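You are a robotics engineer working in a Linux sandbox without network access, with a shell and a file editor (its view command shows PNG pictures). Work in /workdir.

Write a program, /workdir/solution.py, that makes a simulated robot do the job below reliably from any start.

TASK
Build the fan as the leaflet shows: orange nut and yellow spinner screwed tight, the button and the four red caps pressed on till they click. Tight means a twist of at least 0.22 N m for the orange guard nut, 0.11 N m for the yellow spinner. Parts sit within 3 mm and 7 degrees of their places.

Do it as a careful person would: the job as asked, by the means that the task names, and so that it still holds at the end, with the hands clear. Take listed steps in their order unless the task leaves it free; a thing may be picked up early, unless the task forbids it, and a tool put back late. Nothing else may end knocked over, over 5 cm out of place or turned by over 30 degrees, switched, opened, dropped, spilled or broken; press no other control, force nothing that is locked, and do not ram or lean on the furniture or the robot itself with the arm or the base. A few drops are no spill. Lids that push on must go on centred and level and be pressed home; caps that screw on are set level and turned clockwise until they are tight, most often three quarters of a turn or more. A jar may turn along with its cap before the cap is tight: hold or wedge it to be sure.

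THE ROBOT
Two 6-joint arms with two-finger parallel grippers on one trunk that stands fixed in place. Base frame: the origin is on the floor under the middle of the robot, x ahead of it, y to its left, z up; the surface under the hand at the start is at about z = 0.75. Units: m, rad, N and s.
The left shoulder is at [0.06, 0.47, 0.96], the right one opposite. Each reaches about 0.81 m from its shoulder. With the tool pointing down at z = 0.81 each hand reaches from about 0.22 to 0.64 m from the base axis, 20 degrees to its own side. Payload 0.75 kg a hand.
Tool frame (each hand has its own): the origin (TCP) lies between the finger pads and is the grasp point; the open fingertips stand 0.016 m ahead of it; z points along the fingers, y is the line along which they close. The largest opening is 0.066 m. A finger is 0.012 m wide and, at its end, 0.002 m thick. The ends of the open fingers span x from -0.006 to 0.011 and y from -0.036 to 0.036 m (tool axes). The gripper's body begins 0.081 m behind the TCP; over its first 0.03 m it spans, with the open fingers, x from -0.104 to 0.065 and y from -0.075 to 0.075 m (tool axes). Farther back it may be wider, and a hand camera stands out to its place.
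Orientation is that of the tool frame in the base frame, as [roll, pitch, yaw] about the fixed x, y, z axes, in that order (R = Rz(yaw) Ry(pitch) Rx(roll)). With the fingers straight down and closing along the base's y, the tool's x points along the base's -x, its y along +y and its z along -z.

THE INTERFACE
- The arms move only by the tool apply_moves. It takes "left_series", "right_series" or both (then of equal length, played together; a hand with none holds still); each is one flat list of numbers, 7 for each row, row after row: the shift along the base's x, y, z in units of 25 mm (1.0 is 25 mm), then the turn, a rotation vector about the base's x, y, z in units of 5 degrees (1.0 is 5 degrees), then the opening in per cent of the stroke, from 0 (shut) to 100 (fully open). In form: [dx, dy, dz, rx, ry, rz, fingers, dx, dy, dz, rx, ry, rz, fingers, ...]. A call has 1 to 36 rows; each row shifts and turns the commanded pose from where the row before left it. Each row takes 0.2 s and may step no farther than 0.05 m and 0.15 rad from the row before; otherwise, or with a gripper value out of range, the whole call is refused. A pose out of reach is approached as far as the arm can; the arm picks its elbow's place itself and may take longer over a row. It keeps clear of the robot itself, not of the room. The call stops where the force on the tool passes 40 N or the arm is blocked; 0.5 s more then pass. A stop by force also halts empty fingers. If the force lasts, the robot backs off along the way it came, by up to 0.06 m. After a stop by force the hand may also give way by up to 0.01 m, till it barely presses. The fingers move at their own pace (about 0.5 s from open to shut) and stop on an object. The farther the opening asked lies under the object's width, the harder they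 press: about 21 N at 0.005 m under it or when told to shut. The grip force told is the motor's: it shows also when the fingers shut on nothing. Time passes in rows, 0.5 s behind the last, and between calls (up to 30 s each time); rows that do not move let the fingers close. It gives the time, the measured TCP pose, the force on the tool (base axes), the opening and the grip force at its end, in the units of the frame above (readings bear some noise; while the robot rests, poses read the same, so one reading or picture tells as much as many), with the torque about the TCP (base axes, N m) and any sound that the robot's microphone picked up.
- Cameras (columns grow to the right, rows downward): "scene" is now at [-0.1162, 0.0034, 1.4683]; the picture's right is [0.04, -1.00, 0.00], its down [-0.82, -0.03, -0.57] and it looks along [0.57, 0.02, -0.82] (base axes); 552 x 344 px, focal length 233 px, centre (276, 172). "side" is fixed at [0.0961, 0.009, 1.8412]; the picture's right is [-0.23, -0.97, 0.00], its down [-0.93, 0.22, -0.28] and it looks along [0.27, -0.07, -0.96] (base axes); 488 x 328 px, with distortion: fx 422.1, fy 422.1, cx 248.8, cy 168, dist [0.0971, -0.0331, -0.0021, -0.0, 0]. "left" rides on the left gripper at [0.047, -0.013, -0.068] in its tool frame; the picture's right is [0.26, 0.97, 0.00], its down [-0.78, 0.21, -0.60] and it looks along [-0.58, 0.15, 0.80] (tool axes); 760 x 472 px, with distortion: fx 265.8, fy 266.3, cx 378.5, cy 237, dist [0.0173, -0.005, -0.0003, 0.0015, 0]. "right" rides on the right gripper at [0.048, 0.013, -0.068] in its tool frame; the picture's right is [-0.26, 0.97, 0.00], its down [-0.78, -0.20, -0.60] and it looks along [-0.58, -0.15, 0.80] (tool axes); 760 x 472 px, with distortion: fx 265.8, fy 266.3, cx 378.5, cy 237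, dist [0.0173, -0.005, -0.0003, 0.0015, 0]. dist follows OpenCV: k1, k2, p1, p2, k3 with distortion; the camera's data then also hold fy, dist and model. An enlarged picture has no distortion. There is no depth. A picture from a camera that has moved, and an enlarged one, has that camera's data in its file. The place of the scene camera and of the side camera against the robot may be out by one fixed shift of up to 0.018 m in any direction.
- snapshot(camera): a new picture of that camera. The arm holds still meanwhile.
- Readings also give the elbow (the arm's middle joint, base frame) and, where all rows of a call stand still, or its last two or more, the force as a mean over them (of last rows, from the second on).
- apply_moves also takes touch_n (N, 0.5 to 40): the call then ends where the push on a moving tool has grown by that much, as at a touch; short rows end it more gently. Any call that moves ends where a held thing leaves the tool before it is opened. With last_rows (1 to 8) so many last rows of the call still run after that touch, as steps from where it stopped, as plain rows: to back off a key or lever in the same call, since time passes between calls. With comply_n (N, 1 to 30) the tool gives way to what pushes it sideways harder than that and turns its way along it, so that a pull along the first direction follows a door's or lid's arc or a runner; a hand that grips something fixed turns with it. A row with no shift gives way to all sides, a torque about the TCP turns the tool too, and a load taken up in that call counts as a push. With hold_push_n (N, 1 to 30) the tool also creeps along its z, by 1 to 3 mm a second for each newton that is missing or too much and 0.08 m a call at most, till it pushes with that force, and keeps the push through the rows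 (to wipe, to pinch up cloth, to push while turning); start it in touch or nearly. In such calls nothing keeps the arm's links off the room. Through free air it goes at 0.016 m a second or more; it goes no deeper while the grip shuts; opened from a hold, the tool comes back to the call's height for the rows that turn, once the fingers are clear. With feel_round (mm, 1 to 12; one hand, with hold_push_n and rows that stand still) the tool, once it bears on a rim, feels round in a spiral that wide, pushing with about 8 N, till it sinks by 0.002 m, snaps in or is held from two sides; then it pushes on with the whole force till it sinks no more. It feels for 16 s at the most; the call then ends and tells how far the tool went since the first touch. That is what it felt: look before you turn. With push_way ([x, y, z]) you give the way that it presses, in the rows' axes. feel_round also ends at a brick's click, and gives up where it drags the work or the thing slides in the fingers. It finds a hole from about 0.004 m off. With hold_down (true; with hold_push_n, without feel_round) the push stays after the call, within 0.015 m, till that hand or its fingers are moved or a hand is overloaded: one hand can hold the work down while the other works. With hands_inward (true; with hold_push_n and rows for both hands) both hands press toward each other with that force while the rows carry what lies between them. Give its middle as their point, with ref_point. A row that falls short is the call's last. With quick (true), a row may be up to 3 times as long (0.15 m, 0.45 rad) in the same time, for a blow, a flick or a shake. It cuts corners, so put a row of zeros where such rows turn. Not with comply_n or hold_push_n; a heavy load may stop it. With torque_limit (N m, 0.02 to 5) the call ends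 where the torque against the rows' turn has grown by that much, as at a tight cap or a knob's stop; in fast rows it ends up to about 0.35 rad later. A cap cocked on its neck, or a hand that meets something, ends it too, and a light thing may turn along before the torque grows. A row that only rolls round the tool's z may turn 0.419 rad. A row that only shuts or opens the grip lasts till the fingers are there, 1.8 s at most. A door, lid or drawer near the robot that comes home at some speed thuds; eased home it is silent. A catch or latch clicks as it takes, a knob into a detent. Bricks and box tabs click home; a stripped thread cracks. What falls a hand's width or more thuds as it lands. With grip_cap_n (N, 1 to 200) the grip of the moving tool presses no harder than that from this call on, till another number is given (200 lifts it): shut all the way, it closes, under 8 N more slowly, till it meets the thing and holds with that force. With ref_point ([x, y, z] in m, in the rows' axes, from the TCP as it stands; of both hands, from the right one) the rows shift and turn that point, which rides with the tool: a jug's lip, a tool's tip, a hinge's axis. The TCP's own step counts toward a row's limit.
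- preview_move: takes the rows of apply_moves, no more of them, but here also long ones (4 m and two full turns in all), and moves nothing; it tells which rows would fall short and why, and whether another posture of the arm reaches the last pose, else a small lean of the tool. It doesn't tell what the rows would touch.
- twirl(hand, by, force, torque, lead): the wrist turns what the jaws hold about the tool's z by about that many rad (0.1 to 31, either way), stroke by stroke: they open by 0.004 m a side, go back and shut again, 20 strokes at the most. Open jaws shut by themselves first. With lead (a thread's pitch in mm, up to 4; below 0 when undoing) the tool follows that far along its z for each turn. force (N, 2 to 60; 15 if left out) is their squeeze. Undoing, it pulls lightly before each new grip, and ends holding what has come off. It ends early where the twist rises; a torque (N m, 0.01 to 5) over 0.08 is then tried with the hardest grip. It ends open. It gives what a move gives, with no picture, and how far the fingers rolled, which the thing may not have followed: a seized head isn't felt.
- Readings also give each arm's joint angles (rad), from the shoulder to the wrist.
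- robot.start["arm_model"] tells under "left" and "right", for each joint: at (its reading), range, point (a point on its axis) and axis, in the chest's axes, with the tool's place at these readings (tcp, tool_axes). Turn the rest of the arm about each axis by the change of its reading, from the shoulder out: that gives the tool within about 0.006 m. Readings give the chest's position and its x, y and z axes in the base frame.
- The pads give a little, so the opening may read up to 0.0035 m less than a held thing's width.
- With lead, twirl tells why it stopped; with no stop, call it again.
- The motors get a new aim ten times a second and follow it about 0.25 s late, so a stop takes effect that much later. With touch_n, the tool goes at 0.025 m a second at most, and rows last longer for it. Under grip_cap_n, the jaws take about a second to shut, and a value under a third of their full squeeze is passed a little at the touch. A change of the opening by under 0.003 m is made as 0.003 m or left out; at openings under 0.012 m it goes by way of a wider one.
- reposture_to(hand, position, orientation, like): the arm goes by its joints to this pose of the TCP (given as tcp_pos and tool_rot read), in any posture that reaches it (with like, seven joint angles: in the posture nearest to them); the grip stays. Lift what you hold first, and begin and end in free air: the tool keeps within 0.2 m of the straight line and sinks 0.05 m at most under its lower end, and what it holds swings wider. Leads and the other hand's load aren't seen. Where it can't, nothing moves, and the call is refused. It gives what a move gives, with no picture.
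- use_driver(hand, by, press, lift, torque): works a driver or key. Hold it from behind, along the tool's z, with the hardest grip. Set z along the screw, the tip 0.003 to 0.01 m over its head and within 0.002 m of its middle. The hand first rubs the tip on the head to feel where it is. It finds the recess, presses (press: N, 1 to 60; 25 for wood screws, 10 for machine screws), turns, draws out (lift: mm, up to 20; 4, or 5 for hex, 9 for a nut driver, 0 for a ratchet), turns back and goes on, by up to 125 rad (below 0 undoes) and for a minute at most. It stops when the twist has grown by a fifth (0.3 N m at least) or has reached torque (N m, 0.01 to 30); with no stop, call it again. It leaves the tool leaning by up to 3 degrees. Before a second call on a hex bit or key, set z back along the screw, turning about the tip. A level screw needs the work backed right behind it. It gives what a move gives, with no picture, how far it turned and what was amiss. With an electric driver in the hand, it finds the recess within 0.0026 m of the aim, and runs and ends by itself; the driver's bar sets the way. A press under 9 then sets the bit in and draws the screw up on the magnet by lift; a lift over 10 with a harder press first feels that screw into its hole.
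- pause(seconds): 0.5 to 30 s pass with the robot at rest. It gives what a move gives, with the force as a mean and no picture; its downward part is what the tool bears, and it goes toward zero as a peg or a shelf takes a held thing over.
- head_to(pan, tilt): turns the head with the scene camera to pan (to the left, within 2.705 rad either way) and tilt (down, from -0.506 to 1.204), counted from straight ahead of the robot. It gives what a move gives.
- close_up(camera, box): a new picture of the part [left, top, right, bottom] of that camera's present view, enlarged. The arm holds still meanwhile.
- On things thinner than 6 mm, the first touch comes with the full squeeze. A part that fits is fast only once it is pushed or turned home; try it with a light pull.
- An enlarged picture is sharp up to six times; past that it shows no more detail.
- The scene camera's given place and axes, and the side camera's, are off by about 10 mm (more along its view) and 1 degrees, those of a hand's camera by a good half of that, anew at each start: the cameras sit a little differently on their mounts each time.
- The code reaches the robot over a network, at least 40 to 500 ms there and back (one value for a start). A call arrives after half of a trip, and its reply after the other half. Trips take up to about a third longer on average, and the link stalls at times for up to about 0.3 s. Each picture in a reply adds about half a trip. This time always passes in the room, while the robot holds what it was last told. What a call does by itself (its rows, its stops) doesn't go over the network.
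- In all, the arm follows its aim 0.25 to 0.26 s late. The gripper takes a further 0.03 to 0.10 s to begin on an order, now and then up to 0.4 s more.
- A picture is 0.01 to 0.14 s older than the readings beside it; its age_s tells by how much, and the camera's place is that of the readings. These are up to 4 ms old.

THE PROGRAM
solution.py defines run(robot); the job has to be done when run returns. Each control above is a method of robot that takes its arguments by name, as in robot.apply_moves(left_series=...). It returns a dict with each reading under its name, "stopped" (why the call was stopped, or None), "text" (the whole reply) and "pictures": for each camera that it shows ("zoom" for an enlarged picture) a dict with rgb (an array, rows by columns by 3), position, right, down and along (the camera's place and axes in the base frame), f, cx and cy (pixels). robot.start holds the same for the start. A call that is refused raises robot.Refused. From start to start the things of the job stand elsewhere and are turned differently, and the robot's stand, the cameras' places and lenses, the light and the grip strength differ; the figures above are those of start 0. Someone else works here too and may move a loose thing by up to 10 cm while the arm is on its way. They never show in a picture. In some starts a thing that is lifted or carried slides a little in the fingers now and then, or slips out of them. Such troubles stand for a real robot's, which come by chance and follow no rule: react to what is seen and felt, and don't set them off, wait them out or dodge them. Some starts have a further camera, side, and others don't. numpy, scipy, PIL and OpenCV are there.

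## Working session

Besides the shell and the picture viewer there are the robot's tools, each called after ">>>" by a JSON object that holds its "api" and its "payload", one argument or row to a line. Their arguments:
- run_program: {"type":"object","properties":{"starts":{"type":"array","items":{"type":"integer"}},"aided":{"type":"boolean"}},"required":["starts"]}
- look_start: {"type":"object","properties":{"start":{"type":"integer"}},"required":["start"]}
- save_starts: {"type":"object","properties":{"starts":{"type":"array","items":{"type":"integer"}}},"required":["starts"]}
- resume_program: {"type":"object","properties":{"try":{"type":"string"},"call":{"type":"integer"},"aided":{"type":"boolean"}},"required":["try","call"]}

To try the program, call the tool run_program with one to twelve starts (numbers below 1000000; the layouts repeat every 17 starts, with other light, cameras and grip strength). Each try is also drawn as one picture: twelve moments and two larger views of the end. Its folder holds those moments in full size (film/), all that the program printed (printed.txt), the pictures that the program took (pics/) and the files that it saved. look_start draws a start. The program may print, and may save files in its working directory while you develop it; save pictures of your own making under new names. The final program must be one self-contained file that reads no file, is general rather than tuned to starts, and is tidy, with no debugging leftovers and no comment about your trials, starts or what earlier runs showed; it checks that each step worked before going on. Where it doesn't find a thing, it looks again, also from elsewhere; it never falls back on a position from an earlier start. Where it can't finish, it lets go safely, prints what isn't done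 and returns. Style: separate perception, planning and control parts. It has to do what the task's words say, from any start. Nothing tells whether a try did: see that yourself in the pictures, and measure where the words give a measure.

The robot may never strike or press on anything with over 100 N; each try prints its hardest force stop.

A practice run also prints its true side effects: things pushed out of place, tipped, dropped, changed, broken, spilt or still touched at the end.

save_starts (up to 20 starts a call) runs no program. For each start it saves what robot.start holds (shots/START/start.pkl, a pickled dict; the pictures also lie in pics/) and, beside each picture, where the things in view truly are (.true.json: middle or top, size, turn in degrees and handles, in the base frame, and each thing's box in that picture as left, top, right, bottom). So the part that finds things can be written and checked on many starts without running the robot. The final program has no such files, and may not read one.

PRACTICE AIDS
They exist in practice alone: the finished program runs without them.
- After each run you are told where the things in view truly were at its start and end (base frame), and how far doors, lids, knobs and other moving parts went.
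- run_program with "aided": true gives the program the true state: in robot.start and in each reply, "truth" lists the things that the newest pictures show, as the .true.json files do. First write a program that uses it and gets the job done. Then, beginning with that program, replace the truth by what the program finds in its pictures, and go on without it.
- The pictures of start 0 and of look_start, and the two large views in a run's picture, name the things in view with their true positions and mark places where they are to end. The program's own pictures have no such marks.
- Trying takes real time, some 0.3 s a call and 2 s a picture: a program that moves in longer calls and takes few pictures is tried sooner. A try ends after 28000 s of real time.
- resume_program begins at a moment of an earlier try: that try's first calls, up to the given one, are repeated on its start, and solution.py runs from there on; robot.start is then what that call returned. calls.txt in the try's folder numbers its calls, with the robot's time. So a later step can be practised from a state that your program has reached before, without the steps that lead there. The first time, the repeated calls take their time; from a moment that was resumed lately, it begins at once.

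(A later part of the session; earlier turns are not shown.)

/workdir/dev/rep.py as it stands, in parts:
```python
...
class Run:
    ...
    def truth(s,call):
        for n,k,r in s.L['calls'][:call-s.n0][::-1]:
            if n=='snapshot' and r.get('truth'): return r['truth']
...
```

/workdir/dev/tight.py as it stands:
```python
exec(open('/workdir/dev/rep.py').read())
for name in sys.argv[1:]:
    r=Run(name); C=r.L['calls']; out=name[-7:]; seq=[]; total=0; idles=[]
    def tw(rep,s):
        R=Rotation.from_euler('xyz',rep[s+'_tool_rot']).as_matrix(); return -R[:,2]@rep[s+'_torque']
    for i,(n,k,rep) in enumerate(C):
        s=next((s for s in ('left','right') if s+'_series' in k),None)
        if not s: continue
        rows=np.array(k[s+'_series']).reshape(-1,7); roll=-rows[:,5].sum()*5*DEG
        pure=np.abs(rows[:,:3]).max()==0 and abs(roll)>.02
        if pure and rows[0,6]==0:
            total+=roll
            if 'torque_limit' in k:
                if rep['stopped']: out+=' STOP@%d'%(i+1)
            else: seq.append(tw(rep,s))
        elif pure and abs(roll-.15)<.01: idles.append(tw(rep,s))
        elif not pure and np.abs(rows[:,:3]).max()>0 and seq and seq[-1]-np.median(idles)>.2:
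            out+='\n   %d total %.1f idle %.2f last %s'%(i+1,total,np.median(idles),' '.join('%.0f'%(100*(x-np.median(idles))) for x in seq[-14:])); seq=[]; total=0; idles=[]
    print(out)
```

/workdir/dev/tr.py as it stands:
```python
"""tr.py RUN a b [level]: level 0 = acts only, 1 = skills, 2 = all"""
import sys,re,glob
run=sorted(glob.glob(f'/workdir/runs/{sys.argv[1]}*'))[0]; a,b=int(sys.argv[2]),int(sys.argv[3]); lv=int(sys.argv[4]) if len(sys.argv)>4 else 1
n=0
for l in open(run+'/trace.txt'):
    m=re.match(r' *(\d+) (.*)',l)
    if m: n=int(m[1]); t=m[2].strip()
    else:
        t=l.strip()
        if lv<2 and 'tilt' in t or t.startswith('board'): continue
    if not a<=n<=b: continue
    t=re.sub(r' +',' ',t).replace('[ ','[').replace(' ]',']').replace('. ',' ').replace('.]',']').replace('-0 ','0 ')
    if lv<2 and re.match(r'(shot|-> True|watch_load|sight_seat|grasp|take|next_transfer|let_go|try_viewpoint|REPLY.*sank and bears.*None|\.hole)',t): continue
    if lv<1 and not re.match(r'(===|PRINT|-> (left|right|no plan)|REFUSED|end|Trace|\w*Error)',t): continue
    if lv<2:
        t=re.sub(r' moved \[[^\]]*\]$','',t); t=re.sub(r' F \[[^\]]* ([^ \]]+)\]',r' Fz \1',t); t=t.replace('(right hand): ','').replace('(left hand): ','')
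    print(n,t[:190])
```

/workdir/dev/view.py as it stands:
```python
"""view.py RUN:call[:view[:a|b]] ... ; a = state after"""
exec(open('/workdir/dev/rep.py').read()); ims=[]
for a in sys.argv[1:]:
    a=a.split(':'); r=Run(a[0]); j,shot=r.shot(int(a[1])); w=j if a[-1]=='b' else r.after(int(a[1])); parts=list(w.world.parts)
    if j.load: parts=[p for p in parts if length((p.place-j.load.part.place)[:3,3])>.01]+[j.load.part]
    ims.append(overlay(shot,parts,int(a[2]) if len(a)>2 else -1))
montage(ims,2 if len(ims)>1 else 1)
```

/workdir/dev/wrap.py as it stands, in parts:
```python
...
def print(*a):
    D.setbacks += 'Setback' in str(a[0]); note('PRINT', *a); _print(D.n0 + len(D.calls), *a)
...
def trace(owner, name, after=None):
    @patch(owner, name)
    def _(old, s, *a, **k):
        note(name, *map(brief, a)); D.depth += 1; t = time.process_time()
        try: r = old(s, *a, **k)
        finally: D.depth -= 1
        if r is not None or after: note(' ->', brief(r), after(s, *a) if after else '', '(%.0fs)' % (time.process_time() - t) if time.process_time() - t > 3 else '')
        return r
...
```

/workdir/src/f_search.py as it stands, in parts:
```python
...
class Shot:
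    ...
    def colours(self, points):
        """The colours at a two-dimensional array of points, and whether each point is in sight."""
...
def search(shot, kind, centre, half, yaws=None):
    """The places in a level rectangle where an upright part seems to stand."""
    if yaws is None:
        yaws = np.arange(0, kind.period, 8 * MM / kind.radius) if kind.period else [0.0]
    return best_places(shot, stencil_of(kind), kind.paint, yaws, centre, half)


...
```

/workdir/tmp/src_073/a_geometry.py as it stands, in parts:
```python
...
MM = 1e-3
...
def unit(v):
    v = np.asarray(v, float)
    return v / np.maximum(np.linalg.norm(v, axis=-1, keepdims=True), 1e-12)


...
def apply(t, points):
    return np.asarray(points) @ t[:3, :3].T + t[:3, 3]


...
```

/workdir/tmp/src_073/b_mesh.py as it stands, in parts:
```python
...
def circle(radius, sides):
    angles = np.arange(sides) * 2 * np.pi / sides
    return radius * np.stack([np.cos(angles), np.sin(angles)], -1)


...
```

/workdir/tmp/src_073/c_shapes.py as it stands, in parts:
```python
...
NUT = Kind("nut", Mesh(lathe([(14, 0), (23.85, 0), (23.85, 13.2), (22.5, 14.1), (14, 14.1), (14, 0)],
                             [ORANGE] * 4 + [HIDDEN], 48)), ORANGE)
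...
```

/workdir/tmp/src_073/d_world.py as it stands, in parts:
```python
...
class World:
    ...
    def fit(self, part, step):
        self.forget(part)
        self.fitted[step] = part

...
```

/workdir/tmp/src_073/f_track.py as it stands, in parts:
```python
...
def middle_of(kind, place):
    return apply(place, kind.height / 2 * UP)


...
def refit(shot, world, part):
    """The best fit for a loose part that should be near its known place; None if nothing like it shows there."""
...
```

```bash
cd /workdir; python dev/tight.py 081_start101 | cut -c1-260 | head -40; python dev/tr.py 081_start101 300 400 1 | grep -v "cap \[\|guard \[\|propeller \[\|spinner \[" | cut -c1-200 | head -70
```

```text
tart101
301 creep left 0.2 miss [0.2 0.3 -0.2] turn [0 0.5 -0.1] Fz 2.4
302 -> held [7 -79.1 54.9] [0.4 -7.4 -56.8] o 3.2
302 ->
302  0.69/59 foot [372 -33.2 757] tilt 0.3 yaw -160.0 err [1.1 -2.2 -0.2] tilt 1
306 creep left 0.1 miss [1.1 0.3 -0.1] turn [-0.3 0.3 0.2] Fz 2
312 creep left 0.4 miss [-0.2 -0.3 -0.4] turn [-0.6 0.3 -0] Fz 2.3
318 === act 11 cpu 233 wall 1319
318 height_on_seat rear guard
319  0.57/78 foot [372.6 -32.9 757.1] tilt 0.5 yaw -160.5 err [1.3 -1.7 -0.2] tilt 1
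319 -> -0.0007
319 === act 12 cpu 233 wall 1320
319 -> right nut [350.5 -329.1 760.3] tilt 0.8 yaw -91.5 err [-1.5 -2 3.4] tilt 180 tilt -8 cost 0.1 step 2
323 .s 1.00/573 nut [349.9 -328.7 759.5] tilt 0.4 yaw -0.0 err [-2.2 -1.7 2.6] tilt 180
329 creep left 3.6 miss [-1.3 0.6 -3.5] turn [0.1 0.4 0.3] Fz 14.5
329 PRINT Setback: the fingers did not get round the nut.
329 recover
333 === act 13 cpu 234 wall 1331
333 survey
338  0.00/0 nut [349.9 -328.7 759.5] tilt 0.4 yaw -91.5 err [-48.2 23.3 2.6] tilt 180
338  0.23/86 foot [275.1 -51.4 757.2] tilt 0.2 yaw 1.5 err [-38.6 -9.9 0.2] tilt 1
338 .s 0.74/87 nut [390.3 -348.8 780.5] tilt 83.9 yaw 133.4 err [-13.4 7.3 17.2] tilt 180
338 ->
338 height_on_seat rear guard
340  0.61/87 foot [371.8 -33.7 756.7] tilt 1.1 yaw -160.4 err [0 -3.3 -0.9] tilt 1
340 -> -0.0012
340 === act 14 cpu 236 wall 1339
343 .s 0.77/402 nut [395.7 -352.4 760.1] tilt 0.3 yaw 0.0 err [-2.4 -0.4 3.2] tilt 180
343  0.55/289 nut [395.6 -352.4 770.8] tilt 75.0 yaw 146.9 err [-7.7 3.9 8.6] tilt 180
343 === act 15 cpu 237 wall 1343
343 -> right nut [395.7 -352.4 760.1] tilt 0.3 yaw 143.5 err [-2.4 -0.4 3.2] tilt 180 tilt 0 cost 0.1 step 2
346 .s 0.78/447 nut [395.6 -353.4 760.2] tilt 0.7 yaw -0.0 err [-2.5 -1.4 3.2] tilt 180
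346  0.79/454 nut [396.2 -353.3 759.1] tilt 3.0 yaw 143.2 err [-2.1 -1.3 2.1] tilt 180
353 creep left -1.1 miss [-0.2 0.6 1.1] turn [0.1 -0.6 0.4] Fz 1.9
354 shut 46.7
358  0.78/420 nut [396 -353.4 805.3] tilt 2.5 yaw 143.1 err [-2.3 -1.5 1.4] tilt 179
358  0.78/423 nut [396 -353.4 805.3] tilt 2.5 yaw 144.7 err [-2.3 -1.5 1.3] tilt 179
358  0.79/426 nut [396 -353.4 805.2] tilt 2.6 yaw 142.8 err [-2.3 -1.5 1.3] tilt 179
358  0.78/421 nut [395.9 -353.4 805.5] tilt 2.3 yaw 142.2 err [-2.4 -1.5 1.5] tilt 179
358 -> held [3.4 0.1 20.4] [1.8 0.3 -57.3] o 45.9
358 bring_home nut
361  0.73/398 nut [369.3 -34.9 943.7] tilt 0.5 yaw 124.9 err [-1.7 -0.8 -0.2] tilt 178
361  0.73/396 nut [369.3 -34.9 943.7] tilt 0.5 yaw 128.0 err [-1.7 -0.8 -0.2] tilt 178
361  0.74/399 nut [369.4 -34.9 943.6] tilt 0.6 yaw 124.0 err [-1.7 -0.8 -0.4] tilt 178
361  0.74/400 nut [369.2 -34.9 943.9] tilt 0.4 yaw 124.2 err [-1.8 -0.8 -0.1] tilt 178
361 -> held [3.3 0.2 20.7] [1.8 0.2 -57.3] o 45.9
361 ->
362 insert nut [0 0 0]
368 creep left -0.5 miss [0.3 -0.4 0.5] turn [0.4 -0.4 -0.1] Fz 1.1
370  0.84/455 nut [370.4 -32.7 879.6] tilt 0.4 yaw 120.3 err [-1.6 -0.6 0.6] tilt 178
370  0.83/452 nut [370.5 -32.7 879.6] tilt 0.4 yaw 122.7 err [-1.6 -0.6 0.6] tilt 178
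370  0.84/452 nut [370.5 -32.7 879.5] tilt 0.5 yaw 120.1 err [-1.5 -0.6 0.5] tilt 178
370  0.82/444 nut [370.4 -32.7 879.6] tilt 0.4 yaw 120.0 err [-1.6 -0.6 0.6] tilt 178
370 -> held [3.5 0.2 20.5] [1.6 0.1 -57.3] o 45.9
370 ->
373 creep left -2.3 miss [1.2 1.2 2.3] turn [0.4 -0.5 0.1] Fz 0.9
374 push 4.0 0.4 {'feel_round': 4.0} moved [-2.2 1.2 -12.4 -0.3 -0.9 -1.7] Fz 5 ['[-0.003, 0.0001, -0.0003]']
377  0.92/423 nut [369.3 -34.1 854.8] tilt 7.5 yaw 118.2 err [-0.6 -1 -0.2] tilt 179
377 -> held [1.9 0 21] [7.8 -0.1 -56.8] o 45.6
377 ->
381 === act 16 cpu 240 wall 1405
381 height_on_seat nut
383  0.74/446 nut [369.3 -34.4 855.2] tilt 3.2 yaw -161.3 err [-1 -1.3 0.3] tilt 179
383 -> 0.0017
383 screw_on nut
383 centre_over right nut
395 creep left -5.4 miss [0.7 1.6 5.4] turn [0.9 -0.3 0.2] Fz -0.8
396 -> [368.6 -34.8 875.9]
398 shut 45.9
```

```bash
cd /workdir; python dev/tr.py 081_start101 50 300 1 | grep -E "nut|PRINT|shut" | cut -c1-200 | head -90; cat src/c_shapes.py | sed -n 1,129p
```

```text
63 .s 0.84/114 nut [578.9 -133.1 780.2] tilt 74.9 yaw -11.9 err [-21.3 3 19] tilt 15
66 .s 0.30/133 nut [590.5 -138.7 756.3] tilt 0.3 yaw 0.0 err [-16.4 -1.7 0.3] tilt 15
66  0.41/173 nut [576.8 -138.9 773.8] tilt 51.6 yaw -11.6 err [-24.6 -1.8 15.2] tilt 15
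66 PRINT Setback: the nut is not where it was.
71 .s 0.83/115 nut [594.9 -135.4 780.2] tilt 104.2 yaw -9.8 err [-18.9 2.4 15.5] tilt 15
74 .s 0.33/142 nut [597.4 -138.5 754.5] tilt 0.4 yaw -0.0 err [-9.6 -1.5 -1.5] tilt 15
74  0.28/123 nut [605.4 -138.7 773.8] tilt 122.6 yaw -8.1 err [-7.5 -0.8 7] tilt 15
74 PRINT Setback: the nut is not where it was.
79 .s 0.84/114 nut [594.8 -135.4 780.2] tilt 104.4 yaw -10.6 err [-19 2.5 15.5] tilt 15
82 .s 0.27/114 nut [586.2 -134.8 757.6] tilt 0.4 yaw -0.0 err [-20.8 2.2 1.6] tilt 15
82  0.65/229 nut [605.1 -138 768.6] tilt 136.6 yaw -10.6 err [-6.7 -0.1 0.5] tilt 15
85 .s 0.25/131 nut [595.5 -146.6 780.8] tilt 89.6 yaw 47.2 err [-10.7 -2.6 17.9] tilt 15
85  0.86/380 nut [607.3 -138.7 767.9] tilt 163.3 yaw -10.2 err [-1.7 -1.8 -1.8] tilt 15
99 shut 20.5
135 shut 14.6
164 shut 25.4
186 -> right nut [607.3 -138.7 767.9] tilt 163.3 yaw -8.9 err [-1.7 -1.8 -1.8] tilt 15 tilt 142 cost 18.7 to [346.6 -344.1 783.3]
189 .s 0.83/472 nut [604.5 -138.4 754.7] tilt 15.8 yaw -0.2 err [-0.6 -1.3 -1.5] tilt 15
189  0.83/473 nut [608.2 -138.1 767.2] tilt 163.5 yaw -5.6 err [-0.8 -1.2 -2.5] tilt 15
197 shut 45.6
201  0.85/438 nut [607.1 -138.7 811] tilt 165.2 yaw -8.8 err [-0.7 -0.7 -1.9] tilt 15
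206  0.90/462 nut [348 -344.9 818.2] tilt 105.4 yaw 72.8 err [0.2 -3.9 -0.7] tilt 75
218 .s 0.90/528 nut [348.5 -352.2 781.1] tilt 90.2 yaw -124.5 err [0 -3.2 -0.9] tilt 90
218  0.95/534 nut [341.9 -341.1 780.6] tilt 88.8 yaw -101.9 err [0.5 -4.2 -1.2] tilt 90
218 -> right nut [341.9 -341.1 780.6] tilt 88.8 yaw -59.7 err [0.5 -4.2 -1.2] tilt 90 tilt -42 cost 5.0 to [350 -330 758.7]
222 .s 0.95/559 nut [348 -349.5 782.8] tilt 91.7 yaw -77.6 err [-0.5 -0.4 0.6] tilt 90
229 shut 45.6
233  0.92/493 nut [340.2 -336.7 827] tilt 88.2 yaw -79.9 err [-0.4 -1.9 0.2] tilt 90
236  0.81/430 nut [350.6 -329.2 794.9] tilt 4.4 yaw -91.2 err [-1.5 -1.7 1.9] tilt 174
236  0.81/430 nut [350.6 -329.2 795] tilt 4.4 yaw -91.3 err [-1.5 -1.7 2] tilt 174
236  0.81/430 nut [350.6 -329.1 795] tilt 4.6 yaw -91.4 err [-1.5 -1.7 2.1] tilt 174
236  0.81/431 nut [350.6 -329.2 794.8] tilt 4.2 yaw -91.2 err [-1.5 -1.7 1.8] tilt 174
247 .s 0.77/438 nut [350.5 -329.1 760.3] tilt 0.8 yaw 0.0 err [-1.5 -2 3.4] tilt 180
247  0.77/437 nut [350.6 -329.5 759.6] tilt 2.1 yaw -91.3 err [-1.5 -2.2 2.7] tilt 180
258 shut 26.5
288 shut 3.8
# Every part's own frame has its origin in the middle of its underside and z up its axis.
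# The foot's origin lies under the shaft, with x towards the toe.
PIN_ANGLES = np.pi / 4 + np.arange(4) * np.pi / 2
PIN_CIRCLE = 99 * MM
WIRES = 32                              # the front guard's radial wires; there is a gap at each lug
PEG = np.array([100, 0, 20]) * MM
PAD = np.array([3.6, 0, 11]) * MM       # the middle between the finger pads, in the tool frame
TABLE_TOP, BOARD_TOP = 0.750, 0.757
BOARD_HALF = np.array([0.155, 0.4])
WORK_PLACE = np.array([0.5, 0.0, BOARD_TOP])        # the middle of the space ahead that both arms reach


def on_pin_circle(angle):
    return pose(level(angle) * PIN_CIRCLE, rot_z(angle))


def shaft_mesh():
    """The threaded boss and the shaft on top of the motor."""
    return Mesh(lathe([(13.5, 97.3), (13.5, 112.5), (5.9, 112.5), (5.9, 117), (2.95, 117), (2.95, 155), (2, 156),
                       (0, 156)], [CREAM] * 2 + [STEEL] * 5, 24))


def foot_mesh():
    plate = np.array([(125.1, 0), (124.7, 17.9), (119.5, 31.4), (109.3, 41.4), (96.1, 46.4), (40.1, 55.3), (-8, 62.6),
                      (-21.6, 61.2), (-37.2, 55.8), (-51.7, 44.3), (-61.7, 28.2), (-65.2, 12.8), (-65.7, 0),
                      (-65.6, -29.8), (-57.6, -49.5), (-40.5, -62.2), (-22.1, -64.4), (-8.1, -62.2), (40, -54.4),
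                      (96, -45.8), (109.2, -41.2), (119.5, -31.3), (124.6, -17.9)])
    inset = plate + 1.5 * unit(np.roll(plate, -1, 0) - np.roll(plate, 1, 0))[:, ::-1] * [-1, 1]
    key = square(14.8, 8)[1::2]
    lofts = [prism([(inset, 2.2), (plate, 5.2), (plate, 18.2), (inset, 20.7)], CREAM),
             lathe([(0, 30), (28, 30), (36.1, 42), (36.1, 93), (34.1, 95), (0, 95)], CREAM),
             prism([(key, 95), (key, 97.3)], DARK),
             *shaft_mesh().lofts,
             lathe([(2.9, 20), (2.9, 29.3), (2.3, 29.9), (0, 29.9)], DARK, 16, pose(PEG * [1, 1, 0]))]
    bracket = np.vstack([circle(15.7, 16)[:9], [(-19, -43), (19, -43)]])
    for angle in (0, np.pi):
        place = pose(63 * MM * UP, rot_z(angle) @ rot([np.pi / 2, 0, 0]))
        lofts.append(prism([(bracket, 37.5), (bracket, 43.6)], CREAM, place))
        lofts.append(lathe([(8.75, 43.6), (8.75, 49.4), (7.2, 50.9), (0, 50.9)], GREEN, 24, place))
    return Mesh(*lofts)


def rear_guard_mesh():
    hole, hub = square(15.55, 48), circle(37.05, 48)
    lug = np.vstack([np.roll(circle(8.9, 24), 6, 0)[:13], [(-13, 8.9), (-13, -8.9)]])
    lofts = [lathe(ring(82.95, 88, 33.8, 42.1), GREEN, 96),
             loft([(hole, 0), (hub, 0), (hub, 3.1), (hole, 3.1), (hole, 0)], GREEN)]
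    for angle in PIN_ANGLES:
        lofts.append(prism([(lug, 37.4), (lug, 42)], GREEN, on_pin_circle(angle)))
        lofts.append(lathe([(2.95, 42), (2.95, 54.2), (2.35, 54.8), (0, 54.8)], GREEN, 16, on_pin_circle(angle)))
    return Mesh(*lofts)


def front_guard_mesh():
    bridge = np.array([(-14, -6.1), (-6, -6.1), (-6, 6.1), (-14, 6.1)])
    lofts = [lathe(ring(83.05, 88, 0, 6), GREEN, 96),
             lathe([(0, 41), (20, 41), (20, 53.5), (18, 55.8), (13.1, 55.8), (0, 56)], [GREEN] * 4 + [CREAM])]
    for angle in PIN_ANGLES:
        lofts.append(lathe(ring(3.65, 9, 0, 3.9), GREEN, 24, on_pin_circle(angle)))
        lofts.append(prism([(bridge, 0), (bridge, 3.9)], GREEN, on_pin_circle(angle)))
    return Mesh(*lofts)


def propeller_mesh():
    blade = np.array([(13.4, -5.3, 5.7), (39.9, -17.9, 4.1), (47.5, -20.6, 3.9), (55, -20.7, 4), (62.3, -16.9, 4.7),
                      (68.2, -8.3, 6), (71.3, 4.5, 7.8), (70.4, 18.4, 9.8), (63.9, 32.9, 12.1), (54.4, 42.1, 14.2),
                      (46.4, 44.8, 15.4), (39, 42, 16.6), (27.5, 21.3, 15.7), (21.1, 13.4, 15), (11.3, 4.8, 14.4)])
    sections = [(blade[:, :2], blade[:, 2] - 0.6), (blade[:, :2], blade[:, 2])]
    return Mesh(lathe(ring(3.35, 16.1, 0, 28), BLUE),
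                *(prism(sections, BLUE, pose(rotation=rot_z(k * np.pi / 2))) for k in range(4)))


def knob_mesh(radius, shoulder, crown, height, paint):
    """A round cap with a bevelled top and a blind hole underneath; the crown is (radius, height)."""
    return Mesh(lathe([(0, 1), (3.3, 1), (3.3, 0), (radius, 0), (radius, shoulder), crown, (0, height)],
                      [HIDDEN] * 2 + [paint] * 4))


def finger_mesh(opening):
    """Both fingers in the tool frame. Only their slim ends are modelled closely enough to be fitted."""
    sections = [(-70, -24, 26, 9, 52), (-38, -21, 24, 5, 46), (-24, -16, 16.4, 3.9, 19.7), (16, -1.4, 8.6, -0.1, 1.6)]
    lofts = []
    for side in (1, -1):
        outlines = [((np.array([(x1, y0), (x1, y1), (x0, y1), (x0, y0)]) + [0, opening / MM / 2]) * [1, side], z)
                    for z, x0, x1, y0, y1 in sections]
        lofts.append(prism([(outline[::side], z) for outline, z in outlines], [HIDDEN] * 3 + [FINGER] * 2))
    return Mesh(*lofts)


def cloud_of(*meshes, spacing=4 * MM):
    """Points spread over the surfaces of meshes."""
    points = []
    for quad in (mesh.points[face] for mesh in meshes for face in mesh.faces):
        sides = np.linalg.norm(quad - np.roll(quad, 1, 0), axis=1)
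        u, v = (np.linspace(0, 1, int(span / spacing) + 2)[:, None] for span in (sides[1::2].max(), sides[::2].max()))
        near, far = quad[0] + u * (quad[1] - quad[0]), quad[3] + u * (quad[2] - quad[3])
        points.append((near + v[:, None] * (far - near)).reshape(-1, 3))
    points = np.vstack(points)
    return points[np.unique(np.floor(points / spacing), axis=0, return_index=True)[1]]


class Kind:
    """One kind of part. The cage is the profile of a guard's wires, which are too thin to be fitted."""

    def __init__(self, name, mesh, paint, period=0.0, cage=None):
        self.name, self.mesh, self.paint, self.cage = name, mesh, paint, cage
        self.period = period        # the turn about its axis after which it looks the same; 0 for round parts
        self.radius = np.linalg.norm(mesh.points[:, :2], axis=1).max()
        self.height = mesh.points[:, 2].max()

    def cloud(self):
        return cloud_of(self.mesh, *([Mesh(lathe(self.cage, HIDDEN))] if self.cage else []))


FOOT = Kind("foot", foot_mesh(), CREAM, 2 * np.pi)
REAR = Kind("rear guard", rear_guard_mesh(), GREEN, np.pi / 2, [(37, 2), (62, 4), (76, 11), (84, 22), (86, 34)])
FRONT = Kind("front guard", front_guard_mesh(), GREEN, np.pi / 2, [(86, 6), (84, 18), (76, 30), (60, 39), (20, 43)])
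PROPELLER = Kind("propeller", propeller_mesh(), BLUE, np.pi / 2)
NUT = Kind("nut", Mesh(lathe([(14, 0), (23.85, 0), (23.85, 13.2), (22.5, 14.1), (14, 14.1), (14, 0)],
                             [ORANGE] * 4 + [HIDDEN], 48)), ORANGE)
SPINNER = Kind("spinner", knob_mesh(13.47, 16.2, (10.75, 19.7), 21, YELLOW), YELLOW)
BUTTON = Kind("button", knob_mesh(10.95, 14.7, (10.2, 16.5), 17, DARK), DARK)
CAP = Kind("cap", knob_mesh(7.98, 15.85, (7.25, 17.45), 18, RED), RED)

GUARDS = Kind("guards", joined((REAR.mesh, pose()), (FRONT.mesh, pose(42.1 * MM * UP))), GREEN, np.pi / 2)
DRUM = Kind("guards without lugs",
            Mesh(lathe([(0, 0), (62, 0), (88, 33.8), (88, 48.1), (20, 60), (20, 98), (0, 98)], HIDDEN, 48)), GREEN)
SMALL = (NUT, SPINNER, BUTTON, CAP)
```

```bash
cd /workdir; python dev/view.py 081_start101:66 081_start101:189 081_start101:247 081_start101:346 081_start101:383 081_start101:222; python - <<'EOF'
import cv2
im=cv2.imread('/workdir/tmp/m.png'); print(im.shape)
EOF
```

```text
(1419, 1520, 3)
```

View /workdir/tmp/m.png

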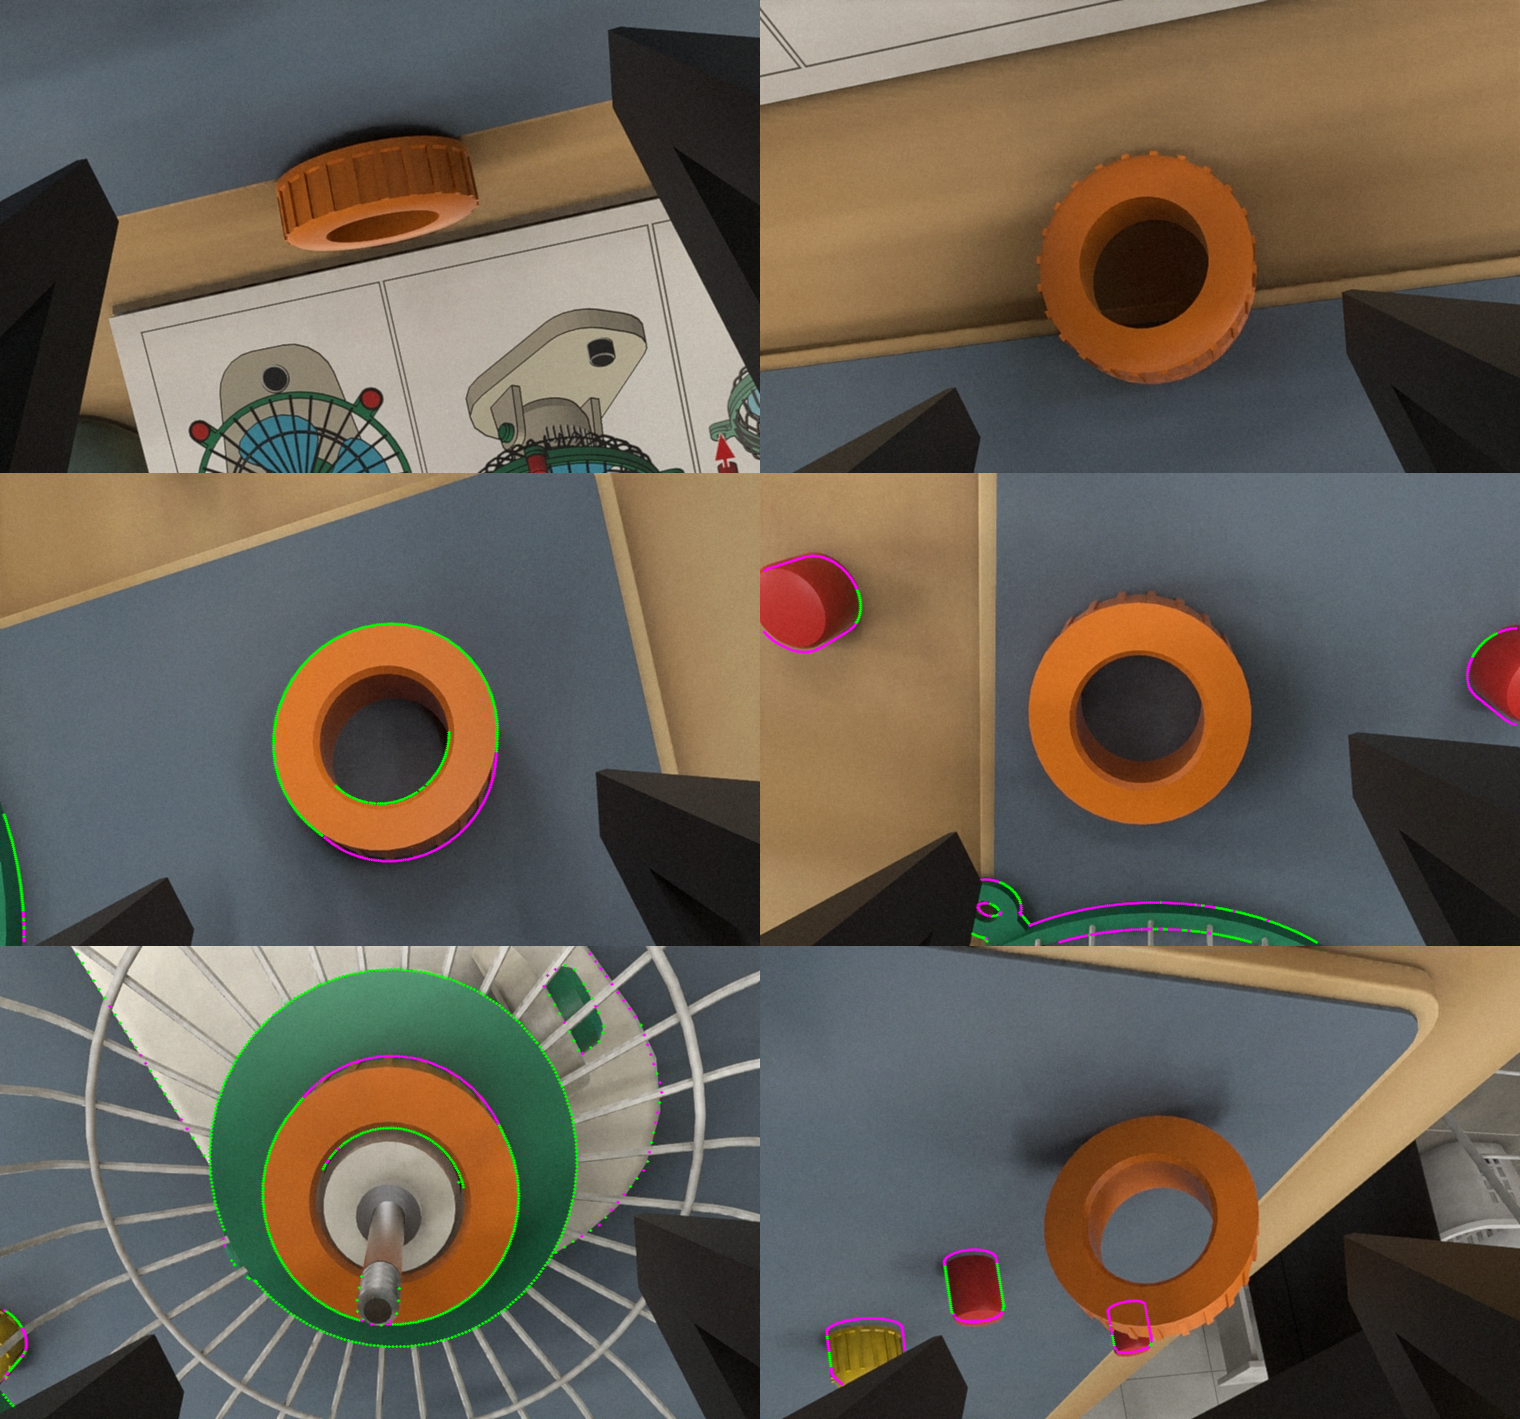

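```bash
cd /workdir; cat > tmp/nutcue.py <<'EOF'
exec(open('/workdir/dev/rep.py').read())
import sys,re
def profile(shot,place,height):
    radii=np.array([14.4,14.8,15.2,15.6,16,16.5,17.5,19])
    rings=[np.c_[circle(r*MM,32),np.full(32,height)] for r in radii]
    rgb,seen=shot.colours(apply(place,np.array(rings)))
    L=np.log(rgb.sum(-1)+20); d=L[-2:].mean(0)-L[:-2]
    return np.round(np.median(np.abs(d),1),2)
for g in sys.argv[1:]:
  for d in sorted(glob.glob('/workdir/runs/'+g)):
    name=os.path.basename(d); T=open(d+'/trace.txt').read().split('\n')
    try: r=Run(name)
    except Exception: continue
    for i,l in enumerate(T):
        if re.search(r'shot +\d+ +(left|right) 2',l) and re.search(r'\.s.* nut',' '.join(T[i+1:i+4])):
            c=int(l.split()[0])
            try:
                j,shot=r.shot(c); part=next(p for p in j.world.loose if p.kind is NUT); fit=refit(shot,j.world,part)
            except Exception as e: continue
            if fit is None: continue
            place=fit.place; fs=unit(shot.camera[:3,3]-middle_of(NUT,place))@place[:3,2]
            tr=[x for x in r.truth(c) if 'nut' in x['name']]
            print(name,c,'share %.2f facing %.2f'%(fit.share,fs),'true tilt',tr and tr[0].get('tilt'),profile(shot,place,NUT.height*(fs>0)),flush=True)
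EOF
python tmp/nutcue.py '081_*' '073_*' 2>&1 | cut -c1-160
```

```text
081_start100 216 share 0.90 facing 1.00 true tilt 0 [0.04 0.1  0.08 0.07 0.06 0.05]
081_start101 82 share 0.60 facing 0.26 true tilt 15 [0.06 0.05 0.05 0.05 0.05 0.05]
081_start101 85 share 0.81 facing -0.42 true tilt 15 [0.03 0.05 0.05 0.05 0.03 0.03]
081_start101 189 share 0.83 facing 0.94 true tilt 15 [0.05 0.03 0.03 0.03 0.03 0.02]
081_start101 218 share 0.90 facing -0.82 true tilt 90 [0.14 0.09 0.07 0.07 0.04 0.05]
081_start101 222 share 0.95 facing -0.92 true tilt 90 [0.25 0.18 0.02 0.02 0.02 0.03]
081_start101 247 share 0.77 facing 0.94 true tilt 180 [0.25 0.15 0.02 0.02 0.02 0.01]
081_start101 323 share 1.00 facing 0.99 true tilt 180 [0.26 0.25 0.04 0.01 0.01 0.02]
081_start101 343 share 0.77 facing 0.83 true tilt 180 [0.3  0.05 0.03 0.02 0.01 0.01]
081_start101 346 share 0.78 facing 0.95 true tilt 180 [0.16 0.11 0.03 0.02 0.02 0.02]
081_start102 291 share 0.92 facing 0.89 true tilt 0 [0.08 0.03 0.03 0.03 0.02 0.02]
081_start103 135 share 0.99 facing 0.58 true tilt 0 [0.03 0.02 0.02 0.02 0.02 0.01]
081_start103 162 share 1.00 facing 0.55 true tilt 0 [0.04 0.03 0.01 0.02 0.02 0.01]
081_start103 277 share 0.97 facing 0.98 true tilt 0 [0.07 0.09 0.08 0.07 0.06 0.04]
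081_start104 208 share 0.95 facing 0.65 true tilt 0 [0.08 0.03 0.03 0.02 0.01 0.01]
081_start104 235 share 0.98 facing 0.62 true tilt 0 [0.13 0.07 0.07 0.05 0.04 0.04]
081_start104 328 share 0.85 facing 0.99 true tilt 0 [0.14 0.07 0.06 0.05 0.05 0.04]
081_start105 148 share 0.98 facing 0.71 true tilt 0 [0.07 0.03 0.01 0.01 0.01 0.01]
081_start105 182 share 0.97 facing 0.65 true tilt 0 [0.11 0.05 0.02 0.02 0.01 0.02]
081_start105 259 share 0.98 facing 0.77 true tilt 0 [0.07 0.03 0.02 0.02 0.01 0.01]
081_start106 326 share 0.92 facing 1.00 true tilt 0 [0.06 0.11 0.1  0.1  0.08 0.06]
081_start95 257 share 0.99 facing 0.65 true tilt 0 [0.06 0.02 0.01 0.01 0.01 0.01]
081_start95 286 share 0.98 facing 0.59 true tilt 0 [0.06 0.03 0.02 0.02 0.02 0.02]
081_start95 383 share 0.92 facing 0.99 true tilt 0 [0.19 0.13 0.11 0.09 0.08 0.05]
081_start96 243 share 0.87 facing 0.95 true tilt 0 [0.12 0.07 0.06 0.05 0.04 0.03]
081_start97 177 share 0.98 facing 0.72 true tilt 0 [0.06 0.02 0.01 0.01 0.01 0.01]
081_start97 204 share 0.98 facing 0.75 true tilt 0 [0.08 0.02 0.02 0.01 0.01 0.01]
081_start97 293 share 0.85 facing 0.99 true tilt 0 [0.14 0.11 0.11 0.1  0.09 0.07]
081_start98 321 share 0.86 facing 0.98 true tilt 0 [0.03 0.08 0.06 0.06 0.06 0.05]
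081_start99 173 share 0.98 facing 0.76 true tilt 0 [0.04 0.03 0.01 0.01 0.01 0.01]
073_start84 66 share 0.86 facing 0.41 true tilt 15 [0.09 0.05 0.05 0.04 0.03 0.02]
073_start84 206 share 0.89 facing 0.97 true tilt 15 [0.05 0.02 0.03 0.02 0.02 0.02]
073_start84 239 share 0.82 facing 0.96 true tilt 0 [0.09 0.05 0.05 0.04 0.03 0.03]
073_start84 286 share 0.92 facing 0.98 true tilt 0 [0.08 0.08 0.06 0.05 0.03 0.03]
073_start85 287 share 0.70 facing 0.90 true tilt 0 [0.08 0.04 0.02 0.02 0.02 0.01]
073_start86 98 share 0.95 facing 0.71 true tilt 0 [0.06 0.05 0.03 0.03 0.03 0.02]
073_start86 129 share 0.95 facing 0.72 true tilt 0 [0.09 0.05 0.02 0.02 0.02 0.01]
073_start86 238 share 0.93 facing 0.91 true tilt 0 [0.12 0.03 0.04 0.03 0.03 0.02]
073_start87 145 share 0.86 facing 0.71 true tilt 0 [0.05 0.03 0.02 0.01 0.01 0.01]
073_start87 171 share 0.83 facing 0.73 true tilt 0 [0.11 0.05 0.05 0.03 0.02 0.02]
073_start87 249 share 0.82 facing 0.99 true tilt 0 [0.07 0.11 0.11 0.09 0.07 0.06]
073_start88 138 share 0.95 facing 0.63 true tilt 0 [0.03 0.02 0.01 0.02 0.02 0.01]
073_start88 171 share 0.94 facing 0.58 true tilt 0 [0.05 0.03 0.02 0.02 0.02 0.02]
073_start88 250 share 0.85 facing 1.00 true tilt 0 [0.14 0.1  0.09 0.07 0.07 0.04]
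073_start89 294 share 0.97 facing 0.76 true tilt 0 [0.04 0.02 0.01 0.01 0.01 0.01]
073_start90 193 share 0.84 facing 0.59 true tilt 0 [0.06 0.03 0.02 0.02 0.02 0.02]
073_start90 223 share 0.99 facing 0.54 true tilt 0 [0.06 0.04 0.02 0.02 0.02 0.02]
073_start91 207 share 0.94 facing 0.97 true tilt 0 [0.09 0.07 0.05 0.04 0.04 0.02]
073_start91 234 share 0.76 facing 0.97 true tilt 0 [0.09 0.05 0.05 0.04 0.04 0.02]
073_start92 249 share 0.91 facing 0.99 true tilt 0 [0.12 0.07 0.06 0.06 0.05 0.05]
073_start93 402 share 0.99 facing 0.71 true tilt 0 [0.04 0.02 0.01 0.01 0.01 0.01]
073_start93 431 share 0.97 facing 0.70 true tilt 0 [0.05 0.03 0.02 0.02 0.02 0.01]
073_start93 534 share 0.86 facing 0.99 true tilt 0 [0.08 0.1  0.09 0.08 0.07 0.05]
073_start94 200 share 0.99 facing 0.82 true tilt 0 [0.05 0.03 0.02 0.01 0.02 0.01]
```

```bash
cd /workdir && wc -l src/*.py && grep -n "def \|^class " src/f_track.py
```

```text
   138 src/a_geometry.py
    73 src/b_mesh.py
   129 src/c_shapes.py
   116 src/d_kin.py
   124 src/d_world.py
   237 src/e_vision.py
   171 src/f_search.py
   249 src/f_track.py
    64 src/f_unseated.py
   131 src/g_calibration.py
   134 src/h_room.py
   317 src/i_holds.py
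   193 src/j_station.py
   227 src/k_arm.py
   201 src/l_crew.py
   363 src/m_skills.py
   148 src/n_job.py
  3015 total
12:def lying_pose(kind):
17:def middle_of(kind, place):
21:def is_near(kind, place, other, turn):
27:def settled(kind, place):
34:def end_for_end(kind, place):
38:def stances(kind, point, world):
55:def settle_small(shot, kind, point, world, others):
68:def hole_contrast(shot, place, height):
76:def right_way_round(shot, kind, place):
86:def fit_candidate(shot, kind, place, world, others):
95:def refit(shot, world, part):
112:def refind(shot, world, part):
123:def still_there(shot, world, part):
128:def accounted_for(shot, kind, place, parts):
142:def missing_kinds(world):
147:def is_other_guard(shot, world, kind, fit):
154:def find_missing(shot, world, kinds, least=0.5):
166:def as_one(parts):
172:def track_fan(shot, world, within, load=(), least=LEAST_SHARE):
205:def locate_fan(shot, world, load=()):
211:def seated_pose(shot, world, step, known):
226:def is_seated(step, error):
233:def held_pose(shot, kind, held, others):
```

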